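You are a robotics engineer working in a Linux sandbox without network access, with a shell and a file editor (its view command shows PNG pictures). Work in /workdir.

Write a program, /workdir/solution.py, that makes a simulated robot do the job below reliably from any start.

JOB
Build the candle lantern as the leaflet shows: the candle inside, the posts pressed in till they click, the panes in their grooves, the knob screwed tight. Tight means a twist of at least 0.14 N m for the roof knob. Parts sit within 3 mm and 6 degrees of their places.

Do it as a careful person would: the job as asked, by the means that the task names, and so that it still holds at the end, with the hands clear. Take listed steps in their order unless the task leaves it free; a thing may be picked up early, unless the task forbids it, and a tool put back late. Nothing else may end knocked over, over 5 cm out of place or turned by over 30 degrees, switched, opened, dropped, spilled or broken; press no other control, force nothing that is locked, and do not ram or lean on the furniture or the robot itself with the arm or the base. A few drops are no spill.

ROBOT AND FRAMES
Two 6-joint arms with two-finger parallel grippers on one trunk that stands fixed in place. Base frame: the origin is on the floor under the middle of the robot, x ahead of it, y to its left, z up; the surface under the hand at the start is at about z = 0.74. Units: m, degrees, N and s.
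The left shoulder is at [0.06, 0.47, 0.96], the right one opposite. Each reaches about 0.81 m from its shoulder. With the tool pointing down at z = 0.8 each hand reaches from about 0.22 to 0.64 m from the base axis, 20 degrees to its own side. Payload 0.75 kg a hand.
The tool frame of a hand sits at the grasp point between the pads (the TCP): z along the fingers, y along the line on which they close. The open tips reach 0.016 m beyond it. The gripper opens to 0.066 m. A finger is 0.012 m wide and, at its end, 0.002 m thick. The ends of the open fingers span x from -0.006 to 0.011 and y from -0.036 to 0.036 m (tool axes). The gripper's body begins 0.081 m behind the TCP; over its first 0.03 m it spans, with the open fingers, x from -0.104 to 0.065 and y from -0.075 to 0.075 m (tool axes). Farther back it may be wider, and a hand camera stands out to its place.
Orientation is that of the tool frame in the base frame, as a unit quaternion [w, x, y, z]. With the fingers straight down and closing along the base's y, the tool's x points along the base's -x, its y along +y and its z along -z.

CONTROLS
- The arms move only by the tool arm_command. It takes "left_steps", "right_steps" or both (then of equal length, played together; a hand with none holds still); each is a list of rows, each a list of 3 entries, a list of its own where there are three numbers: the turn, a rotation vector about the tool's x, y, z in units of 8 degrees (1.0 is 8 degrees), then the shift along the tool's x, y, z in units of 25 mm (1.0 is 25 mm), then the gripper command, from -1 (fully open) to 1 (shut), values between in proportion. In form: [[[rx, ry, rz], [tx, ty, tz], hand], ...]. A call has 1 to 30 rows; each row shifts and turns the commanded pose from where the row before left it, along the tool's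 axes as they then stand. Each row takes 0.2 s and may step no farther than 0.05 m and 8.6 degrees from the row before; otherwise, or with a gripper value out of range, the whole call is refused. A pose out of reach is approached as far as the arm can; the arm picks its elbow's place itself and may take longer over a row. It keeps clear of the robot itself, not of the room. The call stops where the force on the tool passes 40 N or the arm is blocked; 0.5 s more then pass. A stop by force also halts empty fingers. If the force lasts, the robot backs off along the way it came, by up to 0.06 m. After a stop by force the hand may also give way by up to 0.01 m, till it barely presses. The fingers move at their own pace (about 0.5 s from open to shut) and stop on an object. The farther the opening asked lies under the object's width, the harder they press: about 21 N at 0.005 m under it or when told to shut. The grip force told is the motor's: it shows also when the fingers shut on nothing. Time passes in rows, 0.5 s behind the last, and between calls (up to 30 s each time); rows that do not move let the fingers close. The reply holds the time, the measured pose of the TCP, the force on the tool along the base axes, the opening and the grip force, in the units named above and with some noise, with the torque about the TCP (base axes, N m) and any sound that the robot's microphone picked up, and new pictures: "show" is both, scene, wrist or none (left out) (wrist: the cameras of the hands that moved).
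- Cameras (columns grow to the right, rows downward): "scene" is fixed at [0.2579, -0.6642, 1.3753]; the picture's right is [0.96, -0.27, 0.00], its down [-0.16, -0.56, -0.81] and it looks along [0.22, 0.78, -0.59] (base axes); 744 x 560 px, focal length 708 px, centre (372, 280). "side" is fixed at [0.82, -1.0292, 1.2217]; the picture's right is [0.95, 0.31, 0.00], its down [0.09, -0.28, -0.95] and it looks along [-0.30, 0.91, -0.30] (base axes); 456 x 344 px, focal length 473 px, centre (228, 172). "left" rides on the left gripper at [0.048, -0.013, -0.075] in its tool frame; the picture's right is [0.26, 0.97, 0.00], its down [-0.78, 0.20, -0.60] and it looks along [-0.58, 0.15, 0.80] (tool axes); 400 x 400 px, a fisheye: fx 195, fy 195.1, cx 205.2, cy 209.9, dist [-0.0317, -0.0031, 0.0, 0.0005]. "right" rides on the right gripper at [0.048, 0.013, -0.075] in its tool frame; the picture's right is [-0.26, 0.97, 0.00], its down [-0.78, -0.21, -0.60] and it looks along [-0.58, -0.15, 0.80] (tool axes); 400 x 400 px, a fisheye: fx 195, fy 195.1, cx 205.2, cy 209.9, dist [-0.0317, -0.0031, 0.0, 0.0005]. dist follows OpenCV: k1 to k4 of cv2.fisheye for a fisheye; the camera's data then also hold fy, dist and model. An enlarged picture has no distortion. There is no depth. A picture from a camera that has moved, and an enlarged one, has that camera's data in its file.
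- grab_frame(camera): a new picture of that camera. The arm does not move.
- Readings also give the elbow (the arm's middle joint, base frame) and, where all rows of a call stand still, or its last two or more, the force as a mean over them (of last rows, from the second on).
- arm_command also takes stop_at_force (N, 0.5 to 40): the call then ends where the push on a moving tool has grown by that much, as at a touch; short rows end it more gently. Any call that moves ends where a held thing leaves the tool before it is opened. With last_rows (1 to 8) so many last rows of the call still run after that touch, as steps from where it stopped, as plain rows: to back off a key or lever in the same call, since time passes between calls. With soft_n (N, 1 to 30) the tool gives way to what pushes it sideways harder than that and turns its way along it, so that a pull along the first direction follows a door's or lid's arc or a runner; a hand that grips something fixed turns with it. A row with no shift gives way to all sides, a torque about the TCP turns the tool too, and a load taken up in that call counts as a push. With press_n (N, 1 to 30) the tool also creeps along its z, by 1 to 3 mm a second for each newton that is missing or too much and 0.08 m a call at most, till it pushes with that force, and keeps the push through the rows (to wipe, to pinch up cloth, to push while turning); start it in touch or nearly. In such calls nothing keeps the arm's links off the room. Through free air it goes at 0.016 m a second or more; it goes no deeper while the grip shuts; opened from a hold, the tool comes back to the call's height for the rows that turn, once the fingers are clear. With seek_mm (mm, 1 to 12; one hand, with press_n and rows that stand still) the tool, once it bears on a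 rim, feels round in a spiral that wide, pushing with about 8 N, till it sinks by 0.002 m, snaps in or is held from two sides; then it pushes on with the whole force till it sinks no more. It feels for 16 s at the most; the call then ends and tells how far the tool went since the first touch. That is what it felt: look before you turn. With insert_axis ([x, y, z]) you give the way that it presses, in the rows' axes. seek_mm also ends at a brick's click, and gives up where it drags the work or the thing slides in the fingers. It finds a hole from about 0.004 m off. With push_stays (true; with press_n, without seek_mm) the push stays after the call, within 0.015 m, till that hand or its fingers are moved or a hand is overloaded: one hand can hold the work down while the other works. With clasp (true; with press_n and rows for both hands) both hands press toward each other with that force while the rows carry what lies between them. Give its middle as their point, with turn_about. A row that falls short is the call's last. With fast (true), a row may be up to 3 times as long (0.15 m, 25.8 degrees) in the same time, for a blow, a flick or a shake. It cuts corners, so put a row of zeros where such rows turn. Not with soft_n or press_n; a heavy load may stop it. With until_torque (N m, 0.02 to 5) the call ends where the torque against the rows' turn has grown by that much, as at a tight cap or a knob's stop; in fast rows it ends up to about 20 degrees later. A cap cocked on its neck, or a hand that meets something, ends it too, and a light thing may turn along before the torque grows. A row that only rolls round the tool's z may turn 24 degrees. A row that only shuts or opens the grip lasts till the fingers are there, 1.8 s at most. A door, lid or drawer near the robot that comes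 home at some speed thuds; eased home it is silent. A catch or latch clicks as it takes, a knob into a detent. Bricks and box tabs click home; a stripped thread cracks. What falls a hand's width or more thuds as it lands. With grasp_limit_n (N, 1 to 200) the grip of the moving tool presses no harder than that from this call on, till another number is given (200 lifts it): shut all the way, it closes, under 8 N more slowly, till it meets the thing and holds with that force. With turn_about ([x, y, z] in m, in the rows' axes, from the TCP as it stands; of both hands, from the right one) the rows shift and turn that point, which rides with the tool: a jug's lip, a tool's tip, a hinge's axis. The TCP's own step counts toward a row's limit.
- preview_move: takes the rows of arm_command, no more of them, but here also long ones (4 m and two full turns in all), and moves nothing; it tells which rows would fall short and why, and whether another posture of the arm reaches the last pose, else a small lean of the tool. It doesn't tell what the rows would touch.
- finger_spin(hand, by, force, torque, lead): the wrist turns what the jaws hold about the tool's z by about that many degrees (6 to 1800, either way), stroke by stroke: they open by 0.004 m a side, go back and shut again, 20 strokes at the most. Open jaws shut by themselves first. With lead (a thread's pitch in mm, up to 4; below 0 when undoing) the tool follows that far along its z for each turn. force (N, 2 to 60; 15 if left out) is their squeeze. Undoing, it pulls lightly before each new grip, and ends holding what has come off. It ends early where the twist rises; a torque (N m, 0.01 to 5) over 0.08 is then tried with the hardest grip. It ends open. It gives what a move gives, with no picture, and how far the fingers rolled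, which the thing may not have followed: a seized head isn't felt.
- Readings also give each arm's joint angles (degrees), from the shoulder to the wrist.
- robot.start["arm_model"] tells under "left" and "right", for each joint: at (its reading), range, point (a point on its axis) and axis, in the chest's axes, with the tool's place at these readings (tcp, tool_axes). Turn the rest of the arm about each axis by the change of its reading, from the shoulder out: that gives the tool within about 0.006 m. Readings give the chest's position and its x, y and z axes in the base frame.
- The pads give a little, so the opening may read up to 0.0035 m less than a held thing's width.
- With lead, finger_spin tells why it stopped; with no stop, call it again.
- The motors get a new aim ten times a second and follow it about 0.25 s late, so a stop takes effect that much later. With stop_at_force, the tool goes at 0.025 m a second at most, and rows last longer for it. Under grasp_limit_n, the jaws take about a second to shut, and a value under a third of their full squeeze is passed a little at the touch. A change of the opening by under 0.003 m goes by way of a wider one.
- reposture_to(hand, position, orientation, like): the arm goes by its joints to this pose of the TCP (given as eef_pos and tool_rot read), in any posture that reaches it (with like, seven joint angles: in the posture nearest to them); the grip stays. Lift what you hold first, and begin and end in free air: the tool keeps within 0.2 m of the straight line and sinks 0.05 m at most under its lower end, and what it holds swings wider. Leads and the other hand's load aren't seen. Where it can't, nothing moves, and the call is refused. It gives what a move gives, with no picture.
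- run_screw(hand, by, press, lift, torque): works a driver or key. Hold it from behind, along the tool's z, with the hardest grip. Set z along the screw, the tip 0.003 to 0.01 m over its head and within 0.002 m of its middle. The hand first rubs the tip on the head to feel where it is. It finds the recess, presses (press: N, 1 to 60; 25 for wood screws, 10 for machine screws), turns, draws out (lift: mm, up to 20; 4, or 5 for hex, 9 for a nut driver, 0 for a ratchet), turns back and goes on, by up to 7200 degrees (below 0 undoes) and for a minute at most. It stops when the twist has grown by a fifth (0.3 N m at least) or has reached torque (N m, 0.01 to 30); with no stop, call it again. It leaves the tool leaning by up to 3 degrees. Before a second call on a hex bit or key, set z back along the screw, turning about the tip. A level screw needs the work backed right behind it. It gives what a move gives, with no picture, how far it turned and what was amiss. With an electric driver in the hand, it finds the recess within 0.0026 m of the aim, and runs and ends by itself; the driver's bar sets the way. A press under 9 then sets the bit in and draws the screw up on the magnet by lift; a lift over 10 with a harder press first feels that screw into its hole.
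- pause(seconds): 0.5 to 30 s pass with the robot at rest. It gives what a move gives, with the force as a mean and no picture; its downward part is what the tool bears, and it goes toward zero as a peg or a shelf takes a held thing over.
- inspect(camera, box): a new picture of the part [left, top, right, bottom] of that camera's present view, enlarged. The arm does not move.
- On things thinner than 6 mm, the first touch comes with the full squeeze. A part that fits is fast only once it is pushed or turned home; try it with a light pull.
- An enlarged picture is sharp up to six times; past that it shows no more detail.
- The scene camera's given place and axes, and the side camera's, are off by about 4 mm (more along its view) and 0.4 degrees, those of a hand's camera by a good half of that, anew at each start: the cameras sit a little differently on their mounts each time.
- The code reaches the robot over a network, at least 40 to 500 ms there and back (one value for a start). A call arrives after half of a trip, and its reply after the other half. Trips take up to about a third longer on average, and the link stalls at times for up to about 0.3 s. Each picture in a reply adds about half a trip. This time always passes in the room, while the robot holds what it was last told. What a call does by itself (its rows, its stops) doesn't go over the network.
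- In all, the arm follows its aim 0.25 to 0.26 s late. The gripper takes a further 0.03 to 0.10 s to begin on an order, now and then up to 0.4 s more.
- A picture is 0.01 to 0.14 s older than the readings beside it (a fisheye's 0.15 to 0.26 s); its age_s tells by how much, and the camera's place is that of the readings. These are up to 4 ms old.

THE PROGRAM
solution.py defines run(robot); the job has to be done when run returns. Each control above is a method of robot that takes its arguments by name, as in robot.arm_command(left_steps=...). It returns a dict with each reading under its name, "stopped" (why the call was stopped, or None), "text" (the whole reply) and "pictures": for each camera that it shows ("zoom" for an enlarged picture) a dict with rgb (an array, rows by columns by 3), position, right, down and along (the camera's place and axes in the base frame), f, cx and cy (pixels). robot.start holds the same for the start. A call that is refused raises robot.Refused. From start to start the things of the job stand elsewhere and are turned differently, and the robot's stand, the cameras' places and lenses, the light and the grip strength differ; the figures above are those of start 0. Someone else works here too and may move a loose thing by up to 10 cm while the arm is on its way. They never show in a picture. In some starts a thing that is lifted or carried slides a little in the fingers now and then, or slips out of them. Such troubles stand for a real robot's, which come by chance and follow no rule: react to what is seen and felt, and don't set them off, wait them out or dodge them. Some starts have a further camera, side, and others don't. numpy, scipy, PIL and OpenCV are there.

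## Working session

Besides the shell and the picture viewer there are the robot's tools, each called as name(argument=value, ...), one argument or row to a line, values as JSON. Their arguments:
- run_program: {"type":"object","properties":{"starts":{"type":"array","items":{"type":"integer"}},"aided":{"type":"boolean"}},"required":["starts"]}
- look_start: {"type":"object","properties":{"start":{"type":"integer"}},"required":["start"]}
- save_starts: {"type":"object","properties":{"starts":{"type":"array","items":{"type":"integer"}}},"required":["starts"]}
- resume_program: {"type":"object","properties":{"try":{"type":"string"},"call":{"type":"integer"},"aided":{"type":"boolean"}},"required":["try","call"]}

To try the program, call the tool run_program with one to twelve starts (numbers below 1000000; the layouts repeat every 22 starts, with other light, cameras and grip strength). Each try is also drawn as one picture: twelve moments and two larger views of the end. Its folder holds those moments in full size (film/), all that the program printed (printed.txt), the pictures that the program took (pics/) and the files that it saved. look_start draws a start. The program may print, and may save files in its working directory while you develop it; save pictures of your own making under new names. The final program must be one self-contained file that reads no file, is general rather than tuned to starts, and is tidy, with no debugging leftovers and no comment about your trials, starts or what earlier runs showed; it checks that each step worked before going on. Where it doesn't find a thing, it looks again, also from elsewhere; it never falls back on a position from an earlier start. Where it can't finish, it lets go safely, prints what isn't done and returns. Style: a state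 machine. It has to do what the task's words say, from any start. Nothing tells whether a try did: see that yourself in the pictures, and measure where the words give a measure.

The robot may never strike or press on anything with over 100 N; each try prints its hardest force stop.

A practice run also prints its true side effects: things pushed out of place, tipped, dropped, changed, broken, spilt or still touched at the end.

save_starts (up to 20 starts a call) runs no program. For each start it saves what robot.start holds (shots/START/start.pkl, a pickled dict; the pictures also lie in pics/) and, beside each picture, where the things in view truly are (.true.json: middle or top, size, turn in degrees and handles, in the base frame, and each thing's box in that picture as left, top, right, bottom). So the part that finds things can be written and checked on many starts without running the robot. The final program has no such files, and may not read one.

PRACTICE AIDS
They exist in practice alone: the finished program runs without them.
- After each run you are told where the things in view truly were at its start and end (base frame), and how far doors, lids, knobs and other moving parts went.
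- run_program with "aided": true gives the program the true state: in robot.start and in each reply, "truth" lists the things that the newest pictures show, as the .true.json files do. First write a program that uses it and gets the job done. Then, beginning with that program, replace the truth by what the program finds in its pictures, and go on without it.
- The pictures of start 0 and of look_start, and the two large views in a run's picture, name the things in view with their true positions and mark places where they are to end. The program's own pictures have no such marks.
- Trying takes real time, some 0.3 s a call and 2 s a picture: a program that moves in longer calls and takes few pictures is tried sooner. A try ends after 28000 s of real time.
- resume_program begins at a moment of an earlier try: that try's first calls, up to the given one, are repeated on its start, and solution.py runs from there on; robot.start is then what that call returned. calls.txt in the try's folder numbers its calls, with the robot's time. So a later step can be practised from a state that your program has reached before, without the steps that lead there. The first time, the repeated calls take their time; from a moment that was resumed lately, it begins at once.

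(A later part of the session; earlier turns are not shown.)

```bash
cd /workdir; cat src/90_machine.py
```

```text
# ---------------------------------------------------------------- the job

SEATED = np.r_[2 * MM, 2 * MM, 2 * MM, 3 * DEG, 3 * DEG, 3 * DEG]
ON_STUD = np.r_[0.5 * MM, 0.5 * MM, 5 * MM, 0.5 * DEG, 0.5 * DEG, 0.1 * DEG]
BESIDE = {"socket": ("base",), "candle": ("base", "socket"), "frame": ("post", "pane"), "roof": ("frame", "knob"),
          "knob": ("roof",)}
HAULS = {"socket": {"post rack": post_rack_hauls, "base": base_hauls}, "pane": {"pane rack": pane_rack_hauls}}
RACK_SINKS = {"post rack": TENON * MM, "pane rack": 0.018}
ROLL_RANGE = 160 * DEG
TIGHT = 0.2


class Seat:
    """A place in the lantern, in the base's frame (mm), and the part that sits in it."""

    def __init__(self, kind, x, y, z, quarter=0):
        self.kind, self.local, self.part = kind, upright(x * MM, y * MM, z * MM, quarter * math.pi / 2), None


def lantern_seats():
    top = BASE_TOP + POST_TOP
    return [Seat("socket", 0, 0, BASE_TOP - RECESS_DEPTH), Seat("candle", 0, 0, BASE_TOP - RECESS_DEPTH + SOCKET_FLOOR),
            *(Seat("post", sx * POST_SPAN, sy * POST_SPAN, BASE_TOP) for sx, sy in CORNERS),
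            *(Seat("pane", x * POST_SPAN, y * POST_SPAN, BASE_TOP, x) for x, y in ((0, 1), (1, 0), (0, -1), (-1, 0))),
            Seat("frame", 0, 0, top), Seat("roof", 0, 0, top + FRAME_TOP - SPIGOT),
            Seat("knob", 0, 0, top + FRAME_TOP - SPIGOT + CHIMNEY_TOP)]


class Job:
    """A carry under way. Its goal rides with the holder, if it has one; it fills the seat, if it has one."""

    def __init__(self, carry, holder=None, sink=0.0, seat=None):
        self.carry, self.arm, self.thing = carry, carry.arm, carry.thing
        self.holder, self.sink, self.seat = holder, sink, seat
        self.local = inv(holder.T) @ carry.goal if holder else carry.goal
        self.origin = (self.thing.parent, self.thing.local)
        self.tries = self.setbacks = self.slides = 0
        self.threading = False

    def turn_back(self):
        """Makes the place that the part came from its goal."""
        self.holder, self.local = self.origin
        self.sink = RACK_SINKS.get(self.holder.kind, self.sink) if self.holder else 0.0
        self.seat, self.tries, self.threading = None, 0, False

    @property
    def goal(self):
        return self.holder.T @ self.local if self.holder else self.local

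    @property
    def covers(self):
        """Whether the held part hides its seat from the hand's camera."""
        return self.seat is not None and self.seat.kind == "roof"

    @property
    def height(self):
        return self.thing.T[2, 3] - self.goal[2, 3]

    def tool(self, height):
        """The tool's pose that holds the part so high over its goal. From the third try on it feels round it."""
        aside = 0.0 if self.tries < 2 else 2.2 * MM if self.thing.kind in ("frame", "roof") else 1.2 * MM
        way = self.tries * 137 * DEG
        return shifted(self.goal, (aside * math.cos(way), aside * math.sin(way), height)) @ inv(self.thing.local)


class Builder(Worker):
    """The state machine. Each state is a method that returns the name of the next."""

    def __init__(self, robot):
        super().__init__(robot)
        self.seats = lantern_seats()
        self.job = self.haul = None
        self.record = self.attempts = 0

    def work(self, state="survey"):
        while state:
            dev_state(self, state)  #D
            try:
                state = getattr(self, state)()
            except Trouble as trouble:
                print(f"{state}: {trouble}")
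                self.troubles += 1
                state = ("report" if state == "clear" else "clear" if state == "give_up"
                         else "recover" if self.troubles < 7 else "give_up")

    @property
    def base(self):
        return self.world.one("base")

    def open_seats(self):
        """The empty seats of the step that is due, the farthest from the left shoulder first."""
        empty = [seat for seat in self.seats if seat.part is None]
        return sorted((seat for seat in empty if seat.kind == empty[0].kind),
                      key=lambda seat: -apart(self.base.T @ seat.local, self.arms[0].shoulder))

    def beside(self, kind):
        """The parts of the lantern that the fingers may come near when they set in a part of that kind."""
        return [thing for thing in self.world.members(self.base) if thing.kind in BESIDE.get(kind, ())]

    def spare_parts(self, kind):
        """The parts of a kind that are not yet built in, the nearest to the left shoulder first."""
        used = [seat.part for seat in self.seats]
        return sorted((thing for thing in self.world.all(kind) if thing not in used),
                      key=lambda thing: apart(thing.T, self.arms[0].shoulder))

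    # -- looking

    def survey(self):
        """Looks over the table with all the cameras, from many places."""
        world = self.world
        fixed = [self.scene_view(), self.overview()]
        self.review(fixed, fixed)
        views = self.map_table(fixed, [view for arm in reversed(self.arms) for view in self.survey_views(arm)])
        for arm in self.arms: print(arm.name, (arm.flaws / np.r_[[DEG] * 6, [MM] * 3, [DEG] * 3, [MM] * 3, [DEG] * 3]).round(1))  #D
        world.edge = near_edge(views, world)
        world.clutter = find_clutter(views, world)
        for thing in world.roots():
            thing.home = thing.T
        return "recover" if world.lost() else "decide"

    def recover(self):
        """Draws the hands back, looks where everything is now, and goes on from there."""
        job = self.job
        for arm in self.arms:
            self.back_off(arm)
        if self.world.edge is None:
            return "survey"
        if job and job.arm.held and job.threading and self.roof_hangs():
            return "carry"
        if job and not job.arm.held and not (job.seat and job.seat.part):
            job.thing.lose(job.origin, (job.holder, job.local))
            job.thing.failures.append((job.arm, job.carry.pitch))
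        goal = job and job.goal
        self.audit()
        if not (job and job.arm.held):
            return "decide"
        job.setbacks, job.threading = job.setbacks + 1, False
        outdated = apart(goal, job.goal) > 0.02 or job.seat not in (None, *self.open_seats())
        if outdated or job.tries >= 8 or job.setbacks == 3:
            job.turn_back()
        return "carry"

    def audit(self):
        """Looks round the table and at the roof or the part just set in, and empties its seat if it is not in it."""
        views = self.look_round()
        self.review(views[::2], views)
        for seat in self.seats:
            part, doubted = seat.part, seat.kind == "roof" or self.job and self.job.seat is seat
            if part and doubted and seat.kind != "post" and not self.base.lost:
                fit = seek(views, self.world, part, part.T)
                if fit.count > 40 and not sits(fit, part.T):
                    print(f"audit: the {part.kind} is out of its seat")
                    seat.part = None
                    part.lose((part.parent, part.local))
                    find(views[::2], views, self.world, part)
        if self.base.lost or self.world.lost() and self.troubles < 3:
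            raise Trouble("not found: " + ", ".join(thing.kind for thing in self.world.lost()))

    def examine(self):
        """Looks closely at a round part that has fallen. If it does not stand, it is to be set upright."""
        world = self.world
        thing = next(thing for thing in world.roots() if thing.unsure or thing.shape.tilt)
        arm = min(self.arms, key=lambda arm: apart(thing.T, arm.shoulder))
        views = self.close_views(arm, thing)
        find_stance(views, world, thing)
        for view in views: overlay(view, [(alone(thing), thing.T)], "stance")  #D
        if not thing.shape.tilt:
            return "decide"
        carry = plan_righting(world, self.arms, thing)
        if carry is None and thing.kind == "knob":
            carry = plan_handover(world, self.arms, thing, arm)
        if carry is None:
            raise Trouble(f"no way found to set the {thing.kind} upright")
        self.job = Job(carry)
        return "fetch"

    # -- choosing

    def decide(self):
        self.job, seats = None, self.open_seats()
        filled = sum(seat.part is not None for seat in self.seats)
        if filled > self.record:
            self.record, self.attempts, self.troubles = filled, 0, 0
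        self.attempts += 1
        if self.attempts > 20:
            return "give_up"
        if not seats:
            return "inspect"
        if any(thing.unsure or thing.shape.tilt for thing in self.world.roots()):
            return "examine"
        self.haul = self.due_haul(seats[0].kind)
        if self.haul and not self.haul.blockers:
            return "drag"
        carry = self.haul and plan_aside(self.world, self.arms, self.haul.blockers[0], self.haul)
        self.job = Job(carry) if carry else self.due_job(seats)
        if self.job is None:
            raise Trouble(f"no way found to go on with the {seats[0].kind}")
        return "sight" if self.job.covers and self.job.thing.parent is None else "fetch"

    def due_haul(self, step):
        for kind, planner in HAULS.get(step, {}).items():
            haul = self.world.one(kind).hauled < 5 and plan_haul(self.world, self.arms, planner(self.world))
            if haul:
                return haul
        return None

    def screwing_arms(self, goal):
        """The arms that can stand upright over the knob's place; at first only those that do so with ease."""
        point = apply(goal, (0, 0, GRIPS["knob"].height + GRIPS["knob"].depth + 0.03))
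        slacks = [arm.slack(pose(point, pointing(arm.heading_to(point)))) for arm in self.arms]
        least = np.clip(max(slacks) / 2, 0, 10 * DEG) if self.attempts < 5 else 0
        return [arm for arm, slack in zip(self.arms, slacks) if slack > least]

    def due_job(self, seats):
        """A carry into one of the seats, or else to a spot on the table from where that will be possible."""
        kind, base = seats[0].kind, self.base
        grip, arms, pitches = GRIPS[kind], self.arms, None
        if kind == "knob":
            arms, pitches = self.screwing_arms(base.T @ seats[0].local), [0.0]
        parts, beside, best = self.spare_parts(kind), self.beside(kind), None
        for seat in seats:
            for part in parts:
                carry = plan_carry(self.world, arms, part, [base.T @ seat.local], grip.sink, pitches, beside)
                if carry and (best is None or carry.merit > best.carry.merit):
                    best = Job(carry, base, grip.sink, seat)
                if best and best.carry.merit > 0.25:
                    return best
        loose = parts and kind in ASIDE_COSTS and parts[0].parent is None
        if loose and arms and (best is None or kind == "knob" and self.attempts < 4):
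            taker = min(arms, key=lambda arm: apart(parts[0].T, arm.shoulder))
            carry = plan_handover(self.world, self.arms, parts[0], taker)
            return Job(carry) if carry else best
        return best

    # -- moving the base and the racks

    def drag(self):
        thing, carry, way = self.haul.thing, self.haul.carry, self.haul.way
        arm = carry.arm
        print("  drag", thing.kind, (way[-1] - way[0]) / (MM, MM, DEG), "merit", round(carry.merit, 2), arm.name, show(carry.grasp))  #D
        thing.hauled += 1
        self.pinch(carry)
        link = inv(thing.T) @ arm.tool
        length = np.linalg.norm(np.diff(way, axis=0) * (1, 1, 0.12), axis=1).sum()
        shares = np.linspace(0, 1, 2 + int(length / 0.011))[1:]
        places = np.array([np.interp(shares, np.linspace(0, 1, len(way)), column) for column in way.T]).T
        if thing.kind == "base":
            places = np.vstack([places, way[-1] + 0.005 * unit((way[-1] - way[-2]) * (1, 1, 0))])
        try:
            lag = arm.haul([on_table(place) @ link for place in places], carry.grip.push)
        finally:
            thing.put(on_table(place_of(arm.tool @ inv(link))))
        self.withdraw(carry)
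        self.track([arm.look()], thing)
        print("  dragged, off", (place_of(thing.T) - way[-1]) / (MM, MM, DEG))  #D
        if lag > 0.015:
            raise Trouble(f"the {thing.kind} did not follow")
        return "decide"

    # -- carrying a part

    def sight(self):
        """The part will hide its seat from the hand's camera, so the empty hand first looks from the same place."""
        job, arm = self.job, self.job.arm
        self.travel(arm, lifted(job.goal @ job.carry.grasp, job.sink + 0.01))
        self.track([arm.look()], job.holder)
        return "fetch"

    def fetch(self):
        job = self.job
        print("  plan", job.thing.kind, "seat" if job.seat else "table", round(job.carry.merit, 2), job.arm.name, show(job.thing.T @ job.carry.grasp), "->", show(job.goal @ job.carry.grasp))  #D
        if job.thing.kind == "knob" and job.thing.parent:
            self.pinch(job.carry)
            return "screw"
        self.take(job.carry)
        self.rise(job.arm, 0.03, 0.005)
        self.check_hold(job.arm, self.hold_views(job.arm))
        if job.seat and job.thing.kind == "knob":
            job.local = spun(job.local, job.arm.joints(job.tool(0))[5] + ROLL_RANGE - 10 * DEG)
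        return "carry"

    def carry(self):
        job = self.job
        self.retarget()
        self.travel(job.arm, within_reach(job.arm, job.tool(job.sink + 0.033)))
        return "align"

    def easiest(self, goals, least):
        """Of the goals, each a seat or None and a pose in the holder, the one that suits the present hold best."""
        job = self.job
        frame = job.holder.T if job.holder else np.eye(4)
        obstacles = self.world.solids([job.thing, *self.beside(job.thing.kind)])
        best = best_stance(job.arm, [frame @ local @ inv(job.thing.local) for _, local in goals], job.sink + 0.02,
                           job.carry.grip.opening, obstacles, least)
        print("  easiest", len(goals), best)  #D
        return best and goals[best[1]]

    def retarget(self):
        """Where the part has slid so that the hand no longer gets it to its goal, chooses another. True if so.

        That is the same goal turned, another open seat, or else the place that the part came from.
        """
        job, turns = self.job, self.job.carry.grip.turns
        fresh, job.slides = len(job.arm.holds) - 1 > job.slides, len(job.arm.holds) - 1
        if not fresh or job.thing.shape.tilt or job.thing.kind == "knob" or self.easiest([(job.seat, job.local)], 0.2):
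            return False
        seats = self.open_seats() if job.seat else []
        choice = self.easiest([(seat, spun(seat.local, angle)) for seat in seats for angle in turns], 0.1)
        if not choice:
            if job.seat:
                job.turn_back()
            choice = self.easiest([(None, spun(job.local, angle)) for angle in turns], 0.0)
        job.seat, job.local = choice or (None, job.local)
        return True

    def look_at_job(self):
        """Measures the held part and its holder in the same pictures. Gives how far that shifted the tool's goal.

        Near its stud the knob may catch the thread and draw the roof along, so the lantern is measured only before.
        """
        job, arm, thing = self.job, self.job.arm, self.job.thing
        before, views = job.tool(0), self.hold_views(arm)
        self.check_grip(arm)
        if job.holder and not job.covers and not job.threading:
            self.track(views, job.holder)
            job.threading = thing.kind == "knob"
        fit = self.check_hold(arm, views)
        if job.seat and fit.support < 0.6 and fit.match < 0.45:
            raise Trouble(f"the {thing.kind} cannot be made out in the fingers")
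        return apart(before @ thing.local, job.tool(0) @ thing.local)

    def hover(self, height, within, tries):
        """Brings the held part's lower end to rest that high over the mouth of its place. Gives the miss."""
        job = self.job
        end = apply(job.thing.local, (0, 0, -TENON * MM if job.thing.kind == "post" else 0))
        if job.height < job.sink + height - 3 * MM:
            self.rise(job.arm, job.sink + height - job.height, 0.005)
        return job.arm.settle(job.tool(job.sink + height), within, 2 * MM, end, tries)

    def align(self):
        """Looks and corrects in turn. Large corrections are made higher up, clear of the posts' pins."""
        job = self.job
        for look in range(5 if job.holder else 1):
            shift = self.look_at_job()
            if self.retarget():
                return "carry"
            if look == 0 or look < 3 and shift > 2.5 * MM:
                self.hover(0.012, 1.5 * MM, 3)
                continue
            miss = self.hover(0.006, 0.5 * MM, 6)
            print("  aligned", round(shift * 1000, 2), (miss * 1000).round(2), "off", fmt(gap(job.goal, job.thing.T)))  #D
            if norm(miss * (1, 1, 0.5)) > 4 * MM:
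                raise Trouble(f"the {job.thing.kind} does not come to rest over its place")
            if shift < 1.2 * MM:
                break
        return "insert"

    def lower(self, height, pace=0.003, push=None):
        """Lowers the held part to that height over its goal. Gives by how much it stayed above that."""
        job = self.job
        job.arm.glide(job.tool(height), pace, free=False, push=None if push is None else -UP * push)
        print("  lower %.1f push %s:" % (height * 1000, push), fmt(gap(job.goal, job.thing.T)), job.arm.force, round(job.arm.opening * 1000, 1))  #D
        return job.height - height

    def touch_down(self, push):
        """Pushes the part onto its goal and gives its height over it. One that has slid is lowered till it stops."""
        job = self.job
        self.lower(0.0, push=push)
        for depth in np.arange(0.005, 0.026, 0.005) if job.slides else ():
            before = job.height
            self.lower(-depth, push=push)
            if before - job.height < 2 * MM:
                break
        return job.height

    def insert(self):
        job = self.job
        if job.holder is None:
            self.touch_down(4)
            return "release"
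        ways = {"post": self.press_post, "pane": self.slide_pane, "knob": self.start_knob}
        if ways.get(job.seat and job.seat.kind, self.set_in)():
            return "screw" if job.seat and job.seat.kind == "knob" else "release"
        job.arm.glide(job.tool(job.sink + 0.012), 0.005, free=False)
        job.tries += 1
        print("retry:", job.thing.kind, job.tries)  #D
        if job.tries >= 8:
            raise Trouble(f"the {job.thing.kind} does not go in")
        return "align"

    def set_in(self):
        self.lower(0.0)
        return self.touch_down(min(8, self.job.carry.grip.push)) < min(3.5 * MM, 0.6 * self.job.sink)

    def press_post(self):
        """Presses till the click, but hard only while the tenon is in its hole; else the post swings in the fingers."""
        job, snaps = self.job, self.job.arm.snaps
        if self.lower(0.003) > 0.004 and self.lower(0.003, push=6) > 0.004:
            return False
        for push in (job.carry.grip.push, 20, 26):
            self.lower(0.0, push=push)
            if job.arm.snaps > snaps or apart(job.thing.T, job.goal) > 2.5 * MM:
                break
        return job.arm.snaps > snaps

    def slide_pane(self):
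        job = self.job
        if self.lower(job.sink - 0.011) > 0.005 and self.lower(job.sink - 0.011, push=3) > 0.005:
            return False
        self.look_at_job()
        off = gap(job.goal, job.thing.T)
        print("  entered", fmt(off))  #D
        if abs(off[1]) + 0.04 * abs(off[5]) > 0.005 or job.height > job.sink - 0.004:
            return False
        if self.lower(job.sink / 2, 0.006) > 0.008 or self.lower(0.002, 0.006) > 0.008:
            return False
        self.lower(0.0)
        return self.touch_down(job.carry.grip.push) < 0.008

    def start_knob(self):
        return self.lower(THREAD * MM, push=self.job.carry.grip.push) < 3.5 * MM

    def release(self):
        job, thing = self.job, self.job.thing
        self.check_grip(job.arm)
        thing.put(job.goal, job.holder)
        job.arm.held = None
        if job.seat:
            job.seat.part = thing
        self.withdraw(job.carry)
        if thing.shape.tilt:
            thing.put(on_table((*apply(thing.T, thing.shape.middle)[:2], 0.0)))
            return "decide"
        view = job.arm.look()
        if job.holder is None:
            self.track([view], thing)
            return "decide"
        if not job.covers:
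            self.track([view], job.holder, without=thing)
        fit = refine([view], alone(thing), thing.T, SEATED, self.world.solids([thing]))
        print("  seated", round(fit.support, 2), fit.count, fmt(gap(thing.T, fit.T)), "match", round(fit.match, 2))  #D
        if not sits(fit, thing.T):
            raise Trouble(f"the {thing.kind} does not sit right")
        return "decide"

    # -- the knob

    def roof_hangs(self):
        """Whether the held knob has drawn the roof up with it."""
        job, roof = self.job, self.world.one("roof")
        T = job.thing.T @ inv(lifted(job.goal, THREAD * MM)) @ roof.T
        fit = refine([job.arm.look()], alone(roof), T, ASKEW, self.world.solids([roof]))
        print("  hangs?", round(fit.support, 2), round(fit.match, 2), fit.count, fmt(gap(T, fit.T)))  #D
        return fit.support > 0.7 and norm(gap(T, fit.T)[:3]) < 0.01

    def rest_knob(self, height):
        """From here on the knob rides on the roof's stud, that high over its seat."""
        job, knob = self.job, self.job.thing
        knob.put(lifted(job.goal, height), self.world.one("roof"))
        job.arm.held, job.origin = None, (knob.parent, knob.local)

    def bear_on_knob(self):
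        """Grips the knob hard and presses it down, so that the roof stays in the frame while it is turned."""
        arm = self.job.arm
        arm.grip(0.0, grasp_limit_n=200)
        if not self.job.carry.grip.holds(arm.opening):
            raise Trouble("the fingers missed the knob")
        arm.glide(lifted(arm.tool, -1.5 * MM), free=False, push=-4 * UP)

    def regrip_knob(self):
        """Opens the fingers, turns the wrist back, looks how far down the knob is and centres the hand on it."""
        job, arm, knob = self.job, self.job.arm, self.job.thing
        arm.relax()
        arm.grip(job.carry.grip.opening)
        arm.roll(-ROLL_RANGE - arm.q[5], 23 * DEG, rests=1)
        view = arm.look()
        self.track([view], job.holder, without=knob)
        fit = refine([view], alone(knob), lifted(job.goal, job.height), ON_STUD, self.world.solids([knob]))
        print("  knob", round(fit.support, 2), round(fit.match, 2), fit.count, fmt(gap(job.goal, fit.T)))  #D
        if fit.support < 0.5:
            raise Trouble("the knob is not on its stud")
        self.rest_knob(fit.T[2, 3] - job.goal[2, 3])
        goal = knob.T @ job.carry.grip.tool(0.0, np.eye(4))
        miss = arm.settle(spun(goal, arm.q[5] - arm.joints(goal)[5]), 0.8 * MM, 1.5 * MM, tries=3)
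        print("  centred", (miss * 1000).round(1))  #D
        if norm(miss) > 8 * MM:
            raise Trouble("the hand does not get back onto the knob")

    def screw(self):
        job, arm = self.job, self.job.arm
        self.rest_knob(job.height)
        if norm(arm.tool[:2, 2]) > 5 * DEG:
            self.regrip_knob()
        for _ in range(14):
            self.bear_on_knob()
            pace = 5 if job.height < 2.6 * MM else 20
            snug = arm.roll(ROLL_RANGE - arm.q[5], pace * DEG, until_torque=0.1)
            print("  stroke", snug, "q5 %.0f" % (arm.q[5] / DEG), round(arm.twist, 2), arm.force, round(arm.opening * 1000, 1))  #D
            self.regrip_knob()
            if snug and job.height < 2.5 * MM:
                return "tighten"
        raise Trouble("the knob does not run down")

    def tighten(self):
        """Turns on in small steps till the twist, less that of the idle wrist, shows the knob to be tight."""
        job, arm = self.job, self.job.arm

        def twists(count):
            for _ in range(count):
                arm.roll(1.5 * DEG, 2 * DEG, rests=3)
                yield arm.twist

        idle = np.mean(list(twists(5))[1:])
        self.bear_on_knob()
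        felt = [0.0]
        for twist in twists(60):
            felt.append(twist - idle)
            if np.mean(felt[-2:]) > TIGHT or (len(felt) > 8 and min(felt[-7:]) > 0.16):
                job.seat.part = job.thing
                break
        print("  tighten idle", round(idle, 3), np.round(felt, 2).tolist())  #D
        self.withdraw(job.carry)
        if job.seat.part is None:
            raise Trouble("the knob does not come tight")
        return "decide"

    # -- the end

    def inspect(self):
        self.audit()
        return "decide" if self.open_seats() else "clear"

    def give_up(self):
        """Takes a part that a hand still holds back to where it came from."""
        job = self.job
        if job and job.arm.held:
            job.turn_back()
            self.travel(job.arm, within_reach(job.arm, job.tool(job.sink + 0.02)))
            self.hover(0.006, 0.5 * MM, 6)
            self.touch_down(4)
            job.thing.put(job.goal, job.holder)
            self.withdraw(job.carry)
        return "clear"

    def clear(self):
        for arm in self.arms:
            if arm.asked < arm.opening:
                arm.grip(arm.opening + 0.012)
            self.back_off(arm)
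            self.park(arm)
        return "report"

    def report(self):
        missing = [seat.kind for seat in self.seats if seat.part is None]
        print("not done: " + ", ".join(missing) if missing else "The lantern is built.")
        return None


def run(robot):
    Builder(robot).work()
```

```bash
cd /workdir; cat src/55_find.py; cat src/20_shapes.py
```

```text
# ---------------------------------------------------------------- finding things

ON_TABLE = np.r_[0.01, 0.01, 0.3 * MM, 0.1 * DEG, 0.1 * DEG, 6 * DEG]
ASKEW = np.r_[5 * MM, 5 * MM, 5 * MM, 8 * DEG, 8 * DEG, 6 * DEG]
IN_SLOT = np.r_[6 * MM, 4 * MM, 12 * MM, 7 * DEG, 6 * DEG, 4 * DEG]
FOLDS = {"base": 4, "frame": 4, "roof": 4, "post rack": 4, "pane rack": 2}
PRESENT, FOUND = 0.36, 0.45
TILE = 0.075
TILES = [(x, y) for x in np.arange(0.27, 0.74, TILE) for y in np.arange(-0.31, 0.40, TILE)]


def alone(thing):
    return [(thing.shape, np.eye(4))]


def sits(fit, T):
    """Whether the fit shows a part resting level at T."""
    off = gap(T, fit.T)
    return fit.match > PRESENT and max(norm(off[:2]), abs(off[2])) < 4.5 * MM and norm(off[3:5]) < 3.5 * DEG


def slotted(fit, T):
    """Whether the fit clearly shows a pane in the slot or grooves at T; other straight edges can look much like one."""
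    return fit.merit > 1.1 and (np.abs(gap(T, fit.T)) < IN_SLOT).all()


def seek(views, world, thing, T):
    """The fit of a part that rests at T, or else stands near it, perhaps high or askew."""
    group, others = alone(thing), world.solids([thing])
    fit = refine(views, group, T, ASKEW, others)
    print("  seek", thing.kind, round(fit.match, 2), fit.count, fmt(gap(T, fit.T)))  #D
    if sits(fit, T):
        return Fit(T, fit.count, fit.support, fit.match)
    starts = [sweep(views, group, lifted(T, lift), 0.012, 0.0015, others=others)[0] for lift in (0.0, 0.005)]
    return max([fit] + [refine(views, group, start, ASKEW, others) for start in starts], key=lambda fit: fit.match)


def find(scanned, views, world, thing):
    """Looks for a lost thing on the table and in its nests, and puts it where it shows best."""
    may_lie, options = thing.kind in TOPPLED and world.edge is not None, []
    if thing.kind not in ("post", "pane"):
        for shape in [SHAPES[thing.kind]] + (TOPPLED[thing.kind][:1] if may_lie else []):
            thing.shape = shape
            options.append((search(scanned, views, world, thing), shape, None, PRESENT if may_lie else FOUND))
    thing.shape = SHAPES[thing.kind]
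    for holder, local in thing.nests:
        T = holder.T @ local if holder else local
        if not (holder and holder.root.lost or any(apart(twin.T, T) < 0.01 for twin in world.all(thing.kind))):
            fit = seek(views, world, thing, T)
            options += [(fit, thing.shape, holder, PRESENT)] if thing.kind != "pane" or slotted(fit, T) else []
    print("  find", thing.kind, [(round(float(fit.match), 2), holder and holder.kind) for fit, _, holder, _ in options])  #D
    options = [(fit, shape, holder) for fit, shape, holder, least in options if fit.match > least]
    if options:
        fit, thing.shape, holder = max(options, key=lambda option: option[0].match)
        thing.unsure = may_lie and holder is None
        if thing.home is None or apart(fit.T, thing.T) > 0.03:
            thing.home = fit.T
        thing.put(fit.T if holder else on_table(place_of(fit.T)), holder)


def wick_score(view, shape, T):
    """How clearly the view shows a wick on a lying candle's top; middling as far as that is hidden."""
    wick, body = [(WICK, shape.stance)], [(shape, T)]
    share = len(Outline(view, wick, T, body)) / max(1, len(Outline(view, wick, T)))
    print("  wick", round(share, 2), round(sweep([view], wick, T, 0.002, 0.0003, others=body, blur=1)[1], 2))  #D
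    return share * sweep([view], wick, T, 0.002, 0.0003, others=body, blur=1)[1] + (1 - share) * 0.25


def find_stance(views, world, thing):
    """Finds out from close views whether a round part stands or lies, and which way."""
    others, options = world.solids([thing]), []
    for shape in [SHAPES[thing.kind], *TOPPLED[thing.kind]]:
        group = [(shape, np.eye(4))]
        for yaw in np.arange(0, 360, 15) * DEG if 0 < shape.tilt < 3 else [0.0]:
            starts = [sweep([view], group, thing.T, 0.016, 0.001, [yaw], others, 2.5)[0] for view in views]
            fits = [refine([view], group, start, ON_TABLE, others) for view, start in zip(views, starts)]
            score = np.average([fit.merit for fit in fits], weights=[1 + fit.count for fit in fits])
            options.append((score, shape, max(fits, key=lambda fit: fit.support * fit.count)))
        print("  stance", round(shape.tilt / DEG), max((round(float(s), 2), round(yaw_of(f.T) / DEG)) for s, o, f in options if o is shape))  #D
    score, shape, fit = max(options, key=lambda option: option[0])
    if score < 0.9:
        thing.lose()
        raise Trouble(f"the {thing.kind} cannot be made out on the table")
    thing.shape, thing.unsure = shape, False
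    ways = [on_table(place_of(fit.T) + (0, 0, half)) for half in (0, math.pi)]
    lying_candle = thing.kind == "candle" and shape.tilt
    thing.put(max(ways, key=lambda T: sum(wick_score(view, shape, T) for view in views)) if lying_candle else ways[0])


def fair_share(group):
    """How many points of a group's outline must be in view for a match to be trusted."""
    return 0.3 * sum(len(shape.points) for shape, _ in group)


def candidates(views, world, thing):
    """For each tile of the table, the free place where the thing matches the pictures best; the best first."""
    group, _ = world.group(thing, panes=True)
    if thing.kind in FOLDS:
        step, blur, yaws = 0.005, 2.5, np.arange(0, 360 / FOLDS[thing.kind], 9) * DEG
    else:
        step, blur, yaws = 0.003, 1.5, np.arange(0, 360, 24) * DEG if thing.shape.tilt else [0.0]
    span = np.arange(step / 2, TILE, step) - TILE / 2
    found, berth = [], thing.shape.corners.max(0)[:2].min() - 0.012
    for tile in TILES:
        spots = np.array([(x, y) for x in span for y in span]) + tile
        for other in world.roots():
            spots = spots[box_distances(place_of(other.T), other.shape, spots) > berth]
        best = (0.0, None)
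        for yaw in yaws if len(spots) else ():
            T = on_table((*tile, yaw))
            poses = np.repeat(T[None], len(spots), axis=0)
            poses[:, :2, 3] = spots
            scores = mean_scores([Outline(view, group, T) for view in views], poses, blur, fair_share(group))
            best = max(best, (scores.max(), poses[scores.argmax()]), key=lambda entry: entry[0])
        found += [best] if best[0] > 0 else []
    return [T for _, T in sorted(found, key=lambda entry: -entry[0])]


def search(scanned, views, world, thing):
    """The best fit in all the views of those places for a lost thing that the scanned views suggest.

    Edges on the rim of a known thing do not count, and a place near where it was last seen counts for more.
    """
    group, others = world.group(thing, panes=True)
    yaws = np.arange(-4, 5, 4) * DEG if thing.kind in FOLDS or thing.shape.tilt else [0.0]
    fits = []
    for T in candidates(scanned, world, thing)[:12]:
        T, _ = sweep(scanned, group, T, 0.006, 0.0015, yaws)
        fit = refine(views, group, T, ON_TABLE, others, reaches=(3, 2))
        outlines = [Outline(view, group, fit.T, others, 4 * MM) for view in views]
        least = max(fair_share(group), 0.4 * sum(len(Outline(view, group, fit.T)) for view in views))
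        if clearance([(thing.shape, fit.T)], others) > -3 * MM:
            near = thing.home is not None and apart(fit.T, thing.T) < 0.13
            fits.append(Fit(fit.T, fit.count, fit.support, mean_scores(outlines, [fit.T], 1, least)[0] + 0.06 * near))
    fits.sort(key=lambda fit: -fit.match)  #D
    if fits: print("  search", thing.kind, "%.2f/%.2f" % (fits[0].match, max([0] + [f.match for f in fits if apart(f.T, fits[0].T) > 0.015])), show(fits[0].T))  #D
    return max(fits, key=lambda fit: fit.match, default=Fit(thing.T))


def near_edge(views, world):
    """The x of the table's near edge."""
    line = Shape()
    line.line((0, -250, 0), (0, 350, 0))
    xs = np.arange(0.17, min(thing.T[0, 3] for thing in world.roots()), 0.001)
    scores = []
    for part in np.array_split(xs, 8):
        poses = [on_table((x, 0, 0)) for x in part]
        outlines = [Outline(view, [(line, np.eye(4))], poses[len(poses) // 2], world.solids()) for view in views]
        scores += list(mean_scores(outlines, poses, 1))
    print("  edge", xs[np.argmax(scores)].round(3), np.round(np.max(scores), 2), np.round(np.max(np.array(scores)[np.abs(xs - xs[np.argmax(scores)]) > 0.008]), 2))  #D
    return float(xs[np.argmax(scores)])


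def find_clutter(views, world):
    """Points of the table that are covered by something other than the kit: most views show them in a strange tint."""
    xs, ys = np.arange(world.edge + 0.01, 0.7, 0.01), np.arange(-0.34, 0.54, 0.01)
    points = np.array([(x, y, TABLE) for x in xs for y in ys])
    seen, strange = np.zeros((2, len(points)))
    for view in views:
        pixels = view.project(points)
        shown = view.shows(pixels) & (apply(inv(view.T), points)[:, 2] > 0.01)
        for shape, T in world.solids() + view.blockers:
            shown[shown] = ~shape.hides(apply(inv(T), points[shown]), apply(inv(T), view.T[:3, 3]), 4 * MM)
        if shown.sum() > 100:
            u, v = np.rint(pixels[shown]).astype(int).T
            tints = view.tone[v, u] / view.tone[v, u].sum(1, keepdims=True)
            strange[shown] += np.linalg.norm(tints - np.median(tints, axis=0), axis=1) > 0.05
            seen += shown
    return points[(seen >= 2) & (strange > 0.6 * seen), :2]


# ---------------------------------------------------------------- the parts' shapes

class Shape:
    """Edges, round flanks and convex solids of a part. Given in mm, kept in m; z is up from its seat."""

    def __init__(self, spacing=3.0, clear=False):
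        self.spacing, self.clear = spacing, clear
        self.corners = np.zeros((0, 3))
        self.points = np.zeros((0, 3))
        self.tangents = np.zeros((0, 3))
        self.weights = np.zeros(0)
        self.ids = np.zeros(0, int)
        self.flanks = []
        self.solids = []
        self.middle, self.radius = np.zeros(3), 0.0
        self.tilt, self.stance = 0.0, np.eye(4)

    def _edge(self, points, tangents, weight):
        self.ids = np.r_[self.ids, np.full(len(points), len(self.ids))]
        self.points = np.vstack([self.points, points * MM])
        self.tangents = np.vstack([self.tangents, tangents])
        self.weights = np.r_[self.weights, np.full(len(points), weight)]

    def line(self, a, b, weight=1.0, trim=1.0, spacing=None):
        a, b = np.array(a, float), np.array(b, float)
        length = norm(b - a)
        count = max(2, round((length - 2 * trim) / (spacing or self.spacing)) + 1)
        along = np.linspace(trim, length - trim, count)[:, None]
        self._edge(a + unit(b - a) * along, np.tile(unit(b - a), (count, 1)), weight)

    def rectangle(self, hx, hy, z, at=(0, 0), **how):
        corners = [(at[0] + sx * hx, at[1] + sy * hy, z) for sx, sy in CORNERS]
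        for k in range(4):
            self.line(corners[k - 1], corners[k], **how)

    def circle(self, radius, z, at=(0, 0), weight=1.0):
        count = max(12, round(2 * math.pi * radius / self.spacing))
        a = np.arange(count) * 2 * math.pi / count
        self._edge(np.c_[at[0] + radius * np.cos(a), at[1] + radius * np.sin(a), np.full(count, z)],
                   np.c_[-np.sin(a), np.cos(a), np.zeros(count)], weight)

    def flank(self, radius, low, high, at=(0, 0), weight=1.0):
        heights = np.linspace(low, high, max(3, round((high - low) / self.spacing) + 1))
        self.flanks.append((np.array(at) * MM, radius * MM, heights * MM, weight))

    def hull(self, corners):
        corners = np.array(corners, float) * MM
        self.solids.append(np.unique(ConvexHull(corners).equations.round(7), axis=0))
        self.corners = np.vstack([self.corners, corners])
        self.middle = (self.corners.min(0) + self.corners.max(0)) / 2
        self.radius = np.linalg.norm(self.corners - self.middle, axis=1).max()

    def block(self, hx, hy, low, high, at=(0, 0)):
        self.hull([(at[0] + sx * hx, at[1] + sy * hy, z) for sx, sy in CORNERS for z in (low, high)])

    def drum(self, radius, low, high):
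        self.hull([(radius * math.cos(a), radius * math.sin(a), z)
                   for a in np.arange(12) * math.pi / 6 for z in (low, high)])

    def toppled(self, tilt):
        """The same part leaning by tilt toward x, with its middle over the origin and its lowest point at z = 0."""
        other, R = copy.copy(self), rot_y(tilt)
        other.tilt, other.stance = tilt, pose(-R @ self.middle * (1, 1, 0) - UP * (self.corners @ R[2]).min(), R)
        other.points, other.corners = apply(other.stance, self.points), apply(other.stance, self.corners)
        other.middle, other.tangents = apply(other.stance, self.middle), self.tangents @ R.T
        other.solids = [planes @ inv(other.stance) for planes in self.solids]
        return other

    def samples(self, eye):
        """Edge points with tangents, weights and edge numbers; round flanks as seen from eye."""
        parts = [(self.points, self.tangents, self.weights, self.ids)]
        for k, (at, radius, heights, weight) in enumerate(self.flanks):
            d = apply(inv(self.stance), eye)[:2] - at
            if norm(d) > 1.05 * radius:
                for side in (-1, 1):
                    a = math.atan2(d[1], d[0]) + side * math.acos(radius / norm(d))
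                    xy = at + radius * np.array([math.cos(a), math.sin(a)])
                    n = len(heights)
                    points = apply(self.stance, np.c_[np.tile(xy, (n, 1)), heights])
                    tangents = np.tile(self.stance[:3, 2], (n, 1))
                    parts.append((points, tangents, np.full(n, weight), np.full(n, -4 * k - side - 2)))
        return [np.concatenate(column) for column in zip(*parts)]

    def hides(self, points, eye, margin=0.0):
        """Which points lie behind one of the solids, swollen by the margin, seen from eye."""
        hidden = np.zeros(len(points), bool)
        rays = eye - points
        share = np.clip(((self.middle - points) * rays).sum(1) / (rays * rays).sum(1), 0, 1)
        if not (np.linalg.norm(points + share[:, None] * rays - self.middle, axis=1) < self.radius + margin).any():
            return hidden
        for planes in self.solids:
            depth = points @ planes[:, :3].T + planes[:, 3] + 0.15 * MM - margin
            rate = rays @ planes[:, :3].T
            rate[np.abs(rate) < 1e-12] = 1e-12
            t = -depth / rate
            enter = np.where(rate < 0, t, 0).max(axis=1)
            leave = np.where(rate > 0, t, 1).min(axis=1)
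            hidden |= np.maximum(enter, 0) < np.minimum(leave, 1)
        return hidden

    def distance(self, points):
        """How near the nearest of the points comes to the solids, at the least."""
        if not len(points):
            return 1.0
        return min((points @ planes[:, :3].T + planes[:, 3]).max(axis=1).min() for planes in self.solids)


CORNERS = ((1, 1), (-1, 1), (-1, -1), (1, -1))
POST_SPAN = 44.0
BASE_TOP = 24.0
RECESS_DEPTH = 4.0
SOCKET_FLOOR = 3.0
POST_TOP = 102.0
TENON = 12.0
FRAME_TOP = 12.0
SPIGOT = 7.0
CHIMNEY_TOP = 55.0
STUD_TOP = 64.0
THREAD = 6.0
RACK_SPAN = 30.0
RACK_TOP = 20.0
SLOTS = (-60.0, -20.0, 20.0, 60.0)
SLOT_FLOOR = 6.0


def base_shape():
    s = Shape(4.0)
    s.rectangle(66, 66, BASE_TOP, trim=7)
    s.rectangle(66, 66, 0, trim=7, weight=0.4)
    s.circle(23.7, BASE_TOP)
    for sx, sy in CORNERS:
        s.rectangle(5.3, 5.3, BASE_TOP, (sx * POST_SPAN, sy * POST_SPAN), trim=2, spacing=2)
    s.block(66, 62, 0, BASE_TOP)
    s.block(62, 66, 0, BASE_TOP)
    return s


def socket_shape():
    s = Shape(2.5)
    s.circle(23, 16)
    s.circle(21.4, 16, weight=0.5)
    s.circle(23, 0.3, weight=0.7)
    s.flank(23, 2, 14)
    s.drum(23.3, 0, 15.6)
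    return s


def candle_shape():
    s = Shape(2.5)
    s.circle(18, 62, weight=0.7)
    s.circle(19.5, 60.6, weight=0.5)
    s.circle(19.5, 1, weight=0.7)
    s.flank(19.5, 4, 58)
    s.drum(19.7, 0, 60.6)
    return s


def wick_shape():
    s = Shape(0.7)
    s.flank(0.8, 63.5, 68)
    return s


def post_shape():
    s = Shape(4.0)
    for sx, sy in CORNERS:
        s.line((9 * sx, 9 * sy, 0), (9 * sx, 9 * sy, POST_TOP), trim=3)
        s.block(3.4, 3.4, 0, POST_TOP, (5.6 * sx, 5.6 * sy))
        for a, b in ((9, 2.2), (2.2, 9)):
            s.line((a * sx, b * sy, 0), (a * sx, b * sy, POST_TOP - 8), trim=3)
        for z, inner in ((0, 2.2), (POST_TOP, 3.4)):
            s.line((9 * sx, inner * sy, z), (9 * sx, 9 * sy, z), spacing=1.5)
            s.line((inner * sx, 9 * sy, z), (9 * sx, 9 * sy, z), spacing=1.5)
    s.block(5, 5, 0, POST_TOP)
    s.flank(3, POST_TOP + 1.5, POST_TOP + 6.5)
    return s


def pane_shape():
    """The pane stands along x; y is through the glass."""
    s = Shape(2.0, clear=True)
    corners = [(38.5, 0), (38.5, 100), (-38.5, 100), (-38.5, 0)]
    for (x0, z0), (x1, z1) in zip(corners, corners[1:] + corners[:1]):
        s.line((x0, -1.5, z0), (x0, 1.5, z0), trim=0.8, spacing=0.35)
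        for y in (-1.5, 1.5):
            s.line((x0, y, z0), (x1, y, z1), trim=1.5)
    s.block(38.5, 1.5, 0, 100)
    return s


def frame_shape():
    s = Shape(3.5)
    for z, weight in ((FRAME_TOP, 1.0), (0, 0.5)):
        s.rectangle(55, 55, z, trim=6, weight=weight)
        s.rectangle(33, 33, z, trim=2, weight=weight)
    for sx, sy in CORNERS:
        s.circle(3.7, FRAME_TOP, (sx * POST_SPAN, sy * POST_SPAN))
    for side in (-44, 44):
        s.block(11, 52, 0, FRAME_TOP, (side, 0))
        s.block(52, 11, 0, FRAME_TOP, (0, side))
    return s


def roof_shape():
    s = Shape(3.5)
    eaves, ridge = SPIGOT + 3.5, 33.5
    s.rectangle(58, 58, eaves, trim=3)
    s.rectangle(58, 58, SPIGOT, trim=3, weight=0.5)
    s.rectangle(19.7, 19.7, ridge, trim=3, weight=0.4)
    for sx, sy in CORNERS:
        s.line((58 * sx, 58 * sy, eaves), (19.7 * sx, 19.7 * sy, ridge), trim=4, weight=0.6)
    s.circle(16.2, CHIMNEY_TOP - 0.4, weight=0.4)
    s.flank(17, ridge + 2, CHIMNEY_TOP - 3, weight=0.6)
    s.flank(3, CHIMNEY_TOP + 1.5, STUD_TOP - 2)
    s.circle(2.4, STUD_TOP - 0.3, weight=0.4)
    s.hull([(h * sx, h * sy, z) for sx, sy in CORNERS for h, z in ((58, SPIGOT), (58, eaves), (19.7, ridge))])
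    s.drum(17, ridge, CHIMNEY_TOP - 1)
    return s


def knob_shape():
    s = Shape(2.0)
    s.circle(13.3, 19.3)
    s.circle(11, 21.9, weight=0.5)
    s.circle(13.3, 9.7)
    s.circle(9, 0.3, weight=0.4)
    s.flank(13.3, 11, 18)
    s.drum(13.5, 9.7, 19.3)
    s.drum(11.2, 18, 21.9)
    s.drum(9, 0, 10)
    return s


def post_rack_shape():
    s = Shape(4.0)
    s.rectangle(52, 52, RACK_TOP, trim=7)
    s.rectangle(52, 52, 0, trim=7, weight=0.5)
    s.block(52, 48, 0, RACK_TOP)
    s.block(48, 52, 0, RACK_TOP)
    return s


def pane_rack_shape():
    """The slots run along x."""
    s = Shape(4.0)
    s.rectangle(52, 78, 24, trim=7)
    s.rectangle(52, 78, 0, trim=7, weight=0.5)
    for y in SLOTS:
        for side in (-2, 2):
            s.line((-40, y + side, 24), (40, y + side, 24), trim=3, weight=0.6, spacing=6)
    s.block(52, 74, 0, 24)
    s.block(48, 78, 0, 24)
    return s


def finger_shape(side):
    """One finger in the tool's axes, its pad at y = 0."""
    s = Shape()
    rings = ((17, -7, 10, 3), (-42, -14, 25, 24), (-72, -18, 27, 26))
    s.hull([(x, side * y, z) for z, back, front, thick in rings for x in (back, front) for y in (-0.5, thick)])
    s.hull([(x, side * y, z) for x in (15, 33) for y in (2, 23) for z in (-43, -66)])
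    return s


def palm_shape():
    """The fingers' rail, the bracket behind it and the wrist, in the tool's axes."""
    s = Shape()
    s.block(29, 76, -97, -73, (3, 0))
    s.block(42, 26, -140, -96, (-66, 0))
    s.block(36, 36, -230, -97)
    return s


def lens_shape(side):
    s = Shape()
    s.block(13, 13, -95, -69, (54, -13 * side))
    return s


def link_shape(length):
    s = Shape()
    s.hull([(x, 35 * sy, 35 * sz) for x in (-45, length + 45) for sy, sz in CORNERS])
    return s


def plate_shape():
    """The plate on which the arms stand, in the base frame."""
    s = Shape(15.0)
    s.line((181, -600, 824), (181, 600, 824))
    s.block(100, 600, 780, 824, (81, 0))
    return s


FINGERS = {side: finger_shape(side) for side in (-1, 1)}
LENSES = {side: lens_shape(side) for side in (-1, 1)}
PALM = palm_shape()
WICK = wick_shape()
LINK = link_shape(300)
PLATE = plate_shape()
SHAPES = {"base": base_shape(), "socket": socket_shape(), "candle": candle_shape(), "post": post_shape(),
          "pane": pane_shape(), "frame": frame_shape(), "roof": roof_shape(), "knob": knob_shape(),
          "post rack": post_rack_shape(), "pane rack": pane_rack_shape()}
# The other ways in which a round part that has fallen may come to rest.
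TOPPLED = {kind: [SHAPES[kind].toppled(tilt * DEG) for tilt in tilts]
           for kind, tilts in {"knob": (90, 61, 180), "candle": (90,)}.items()}
```

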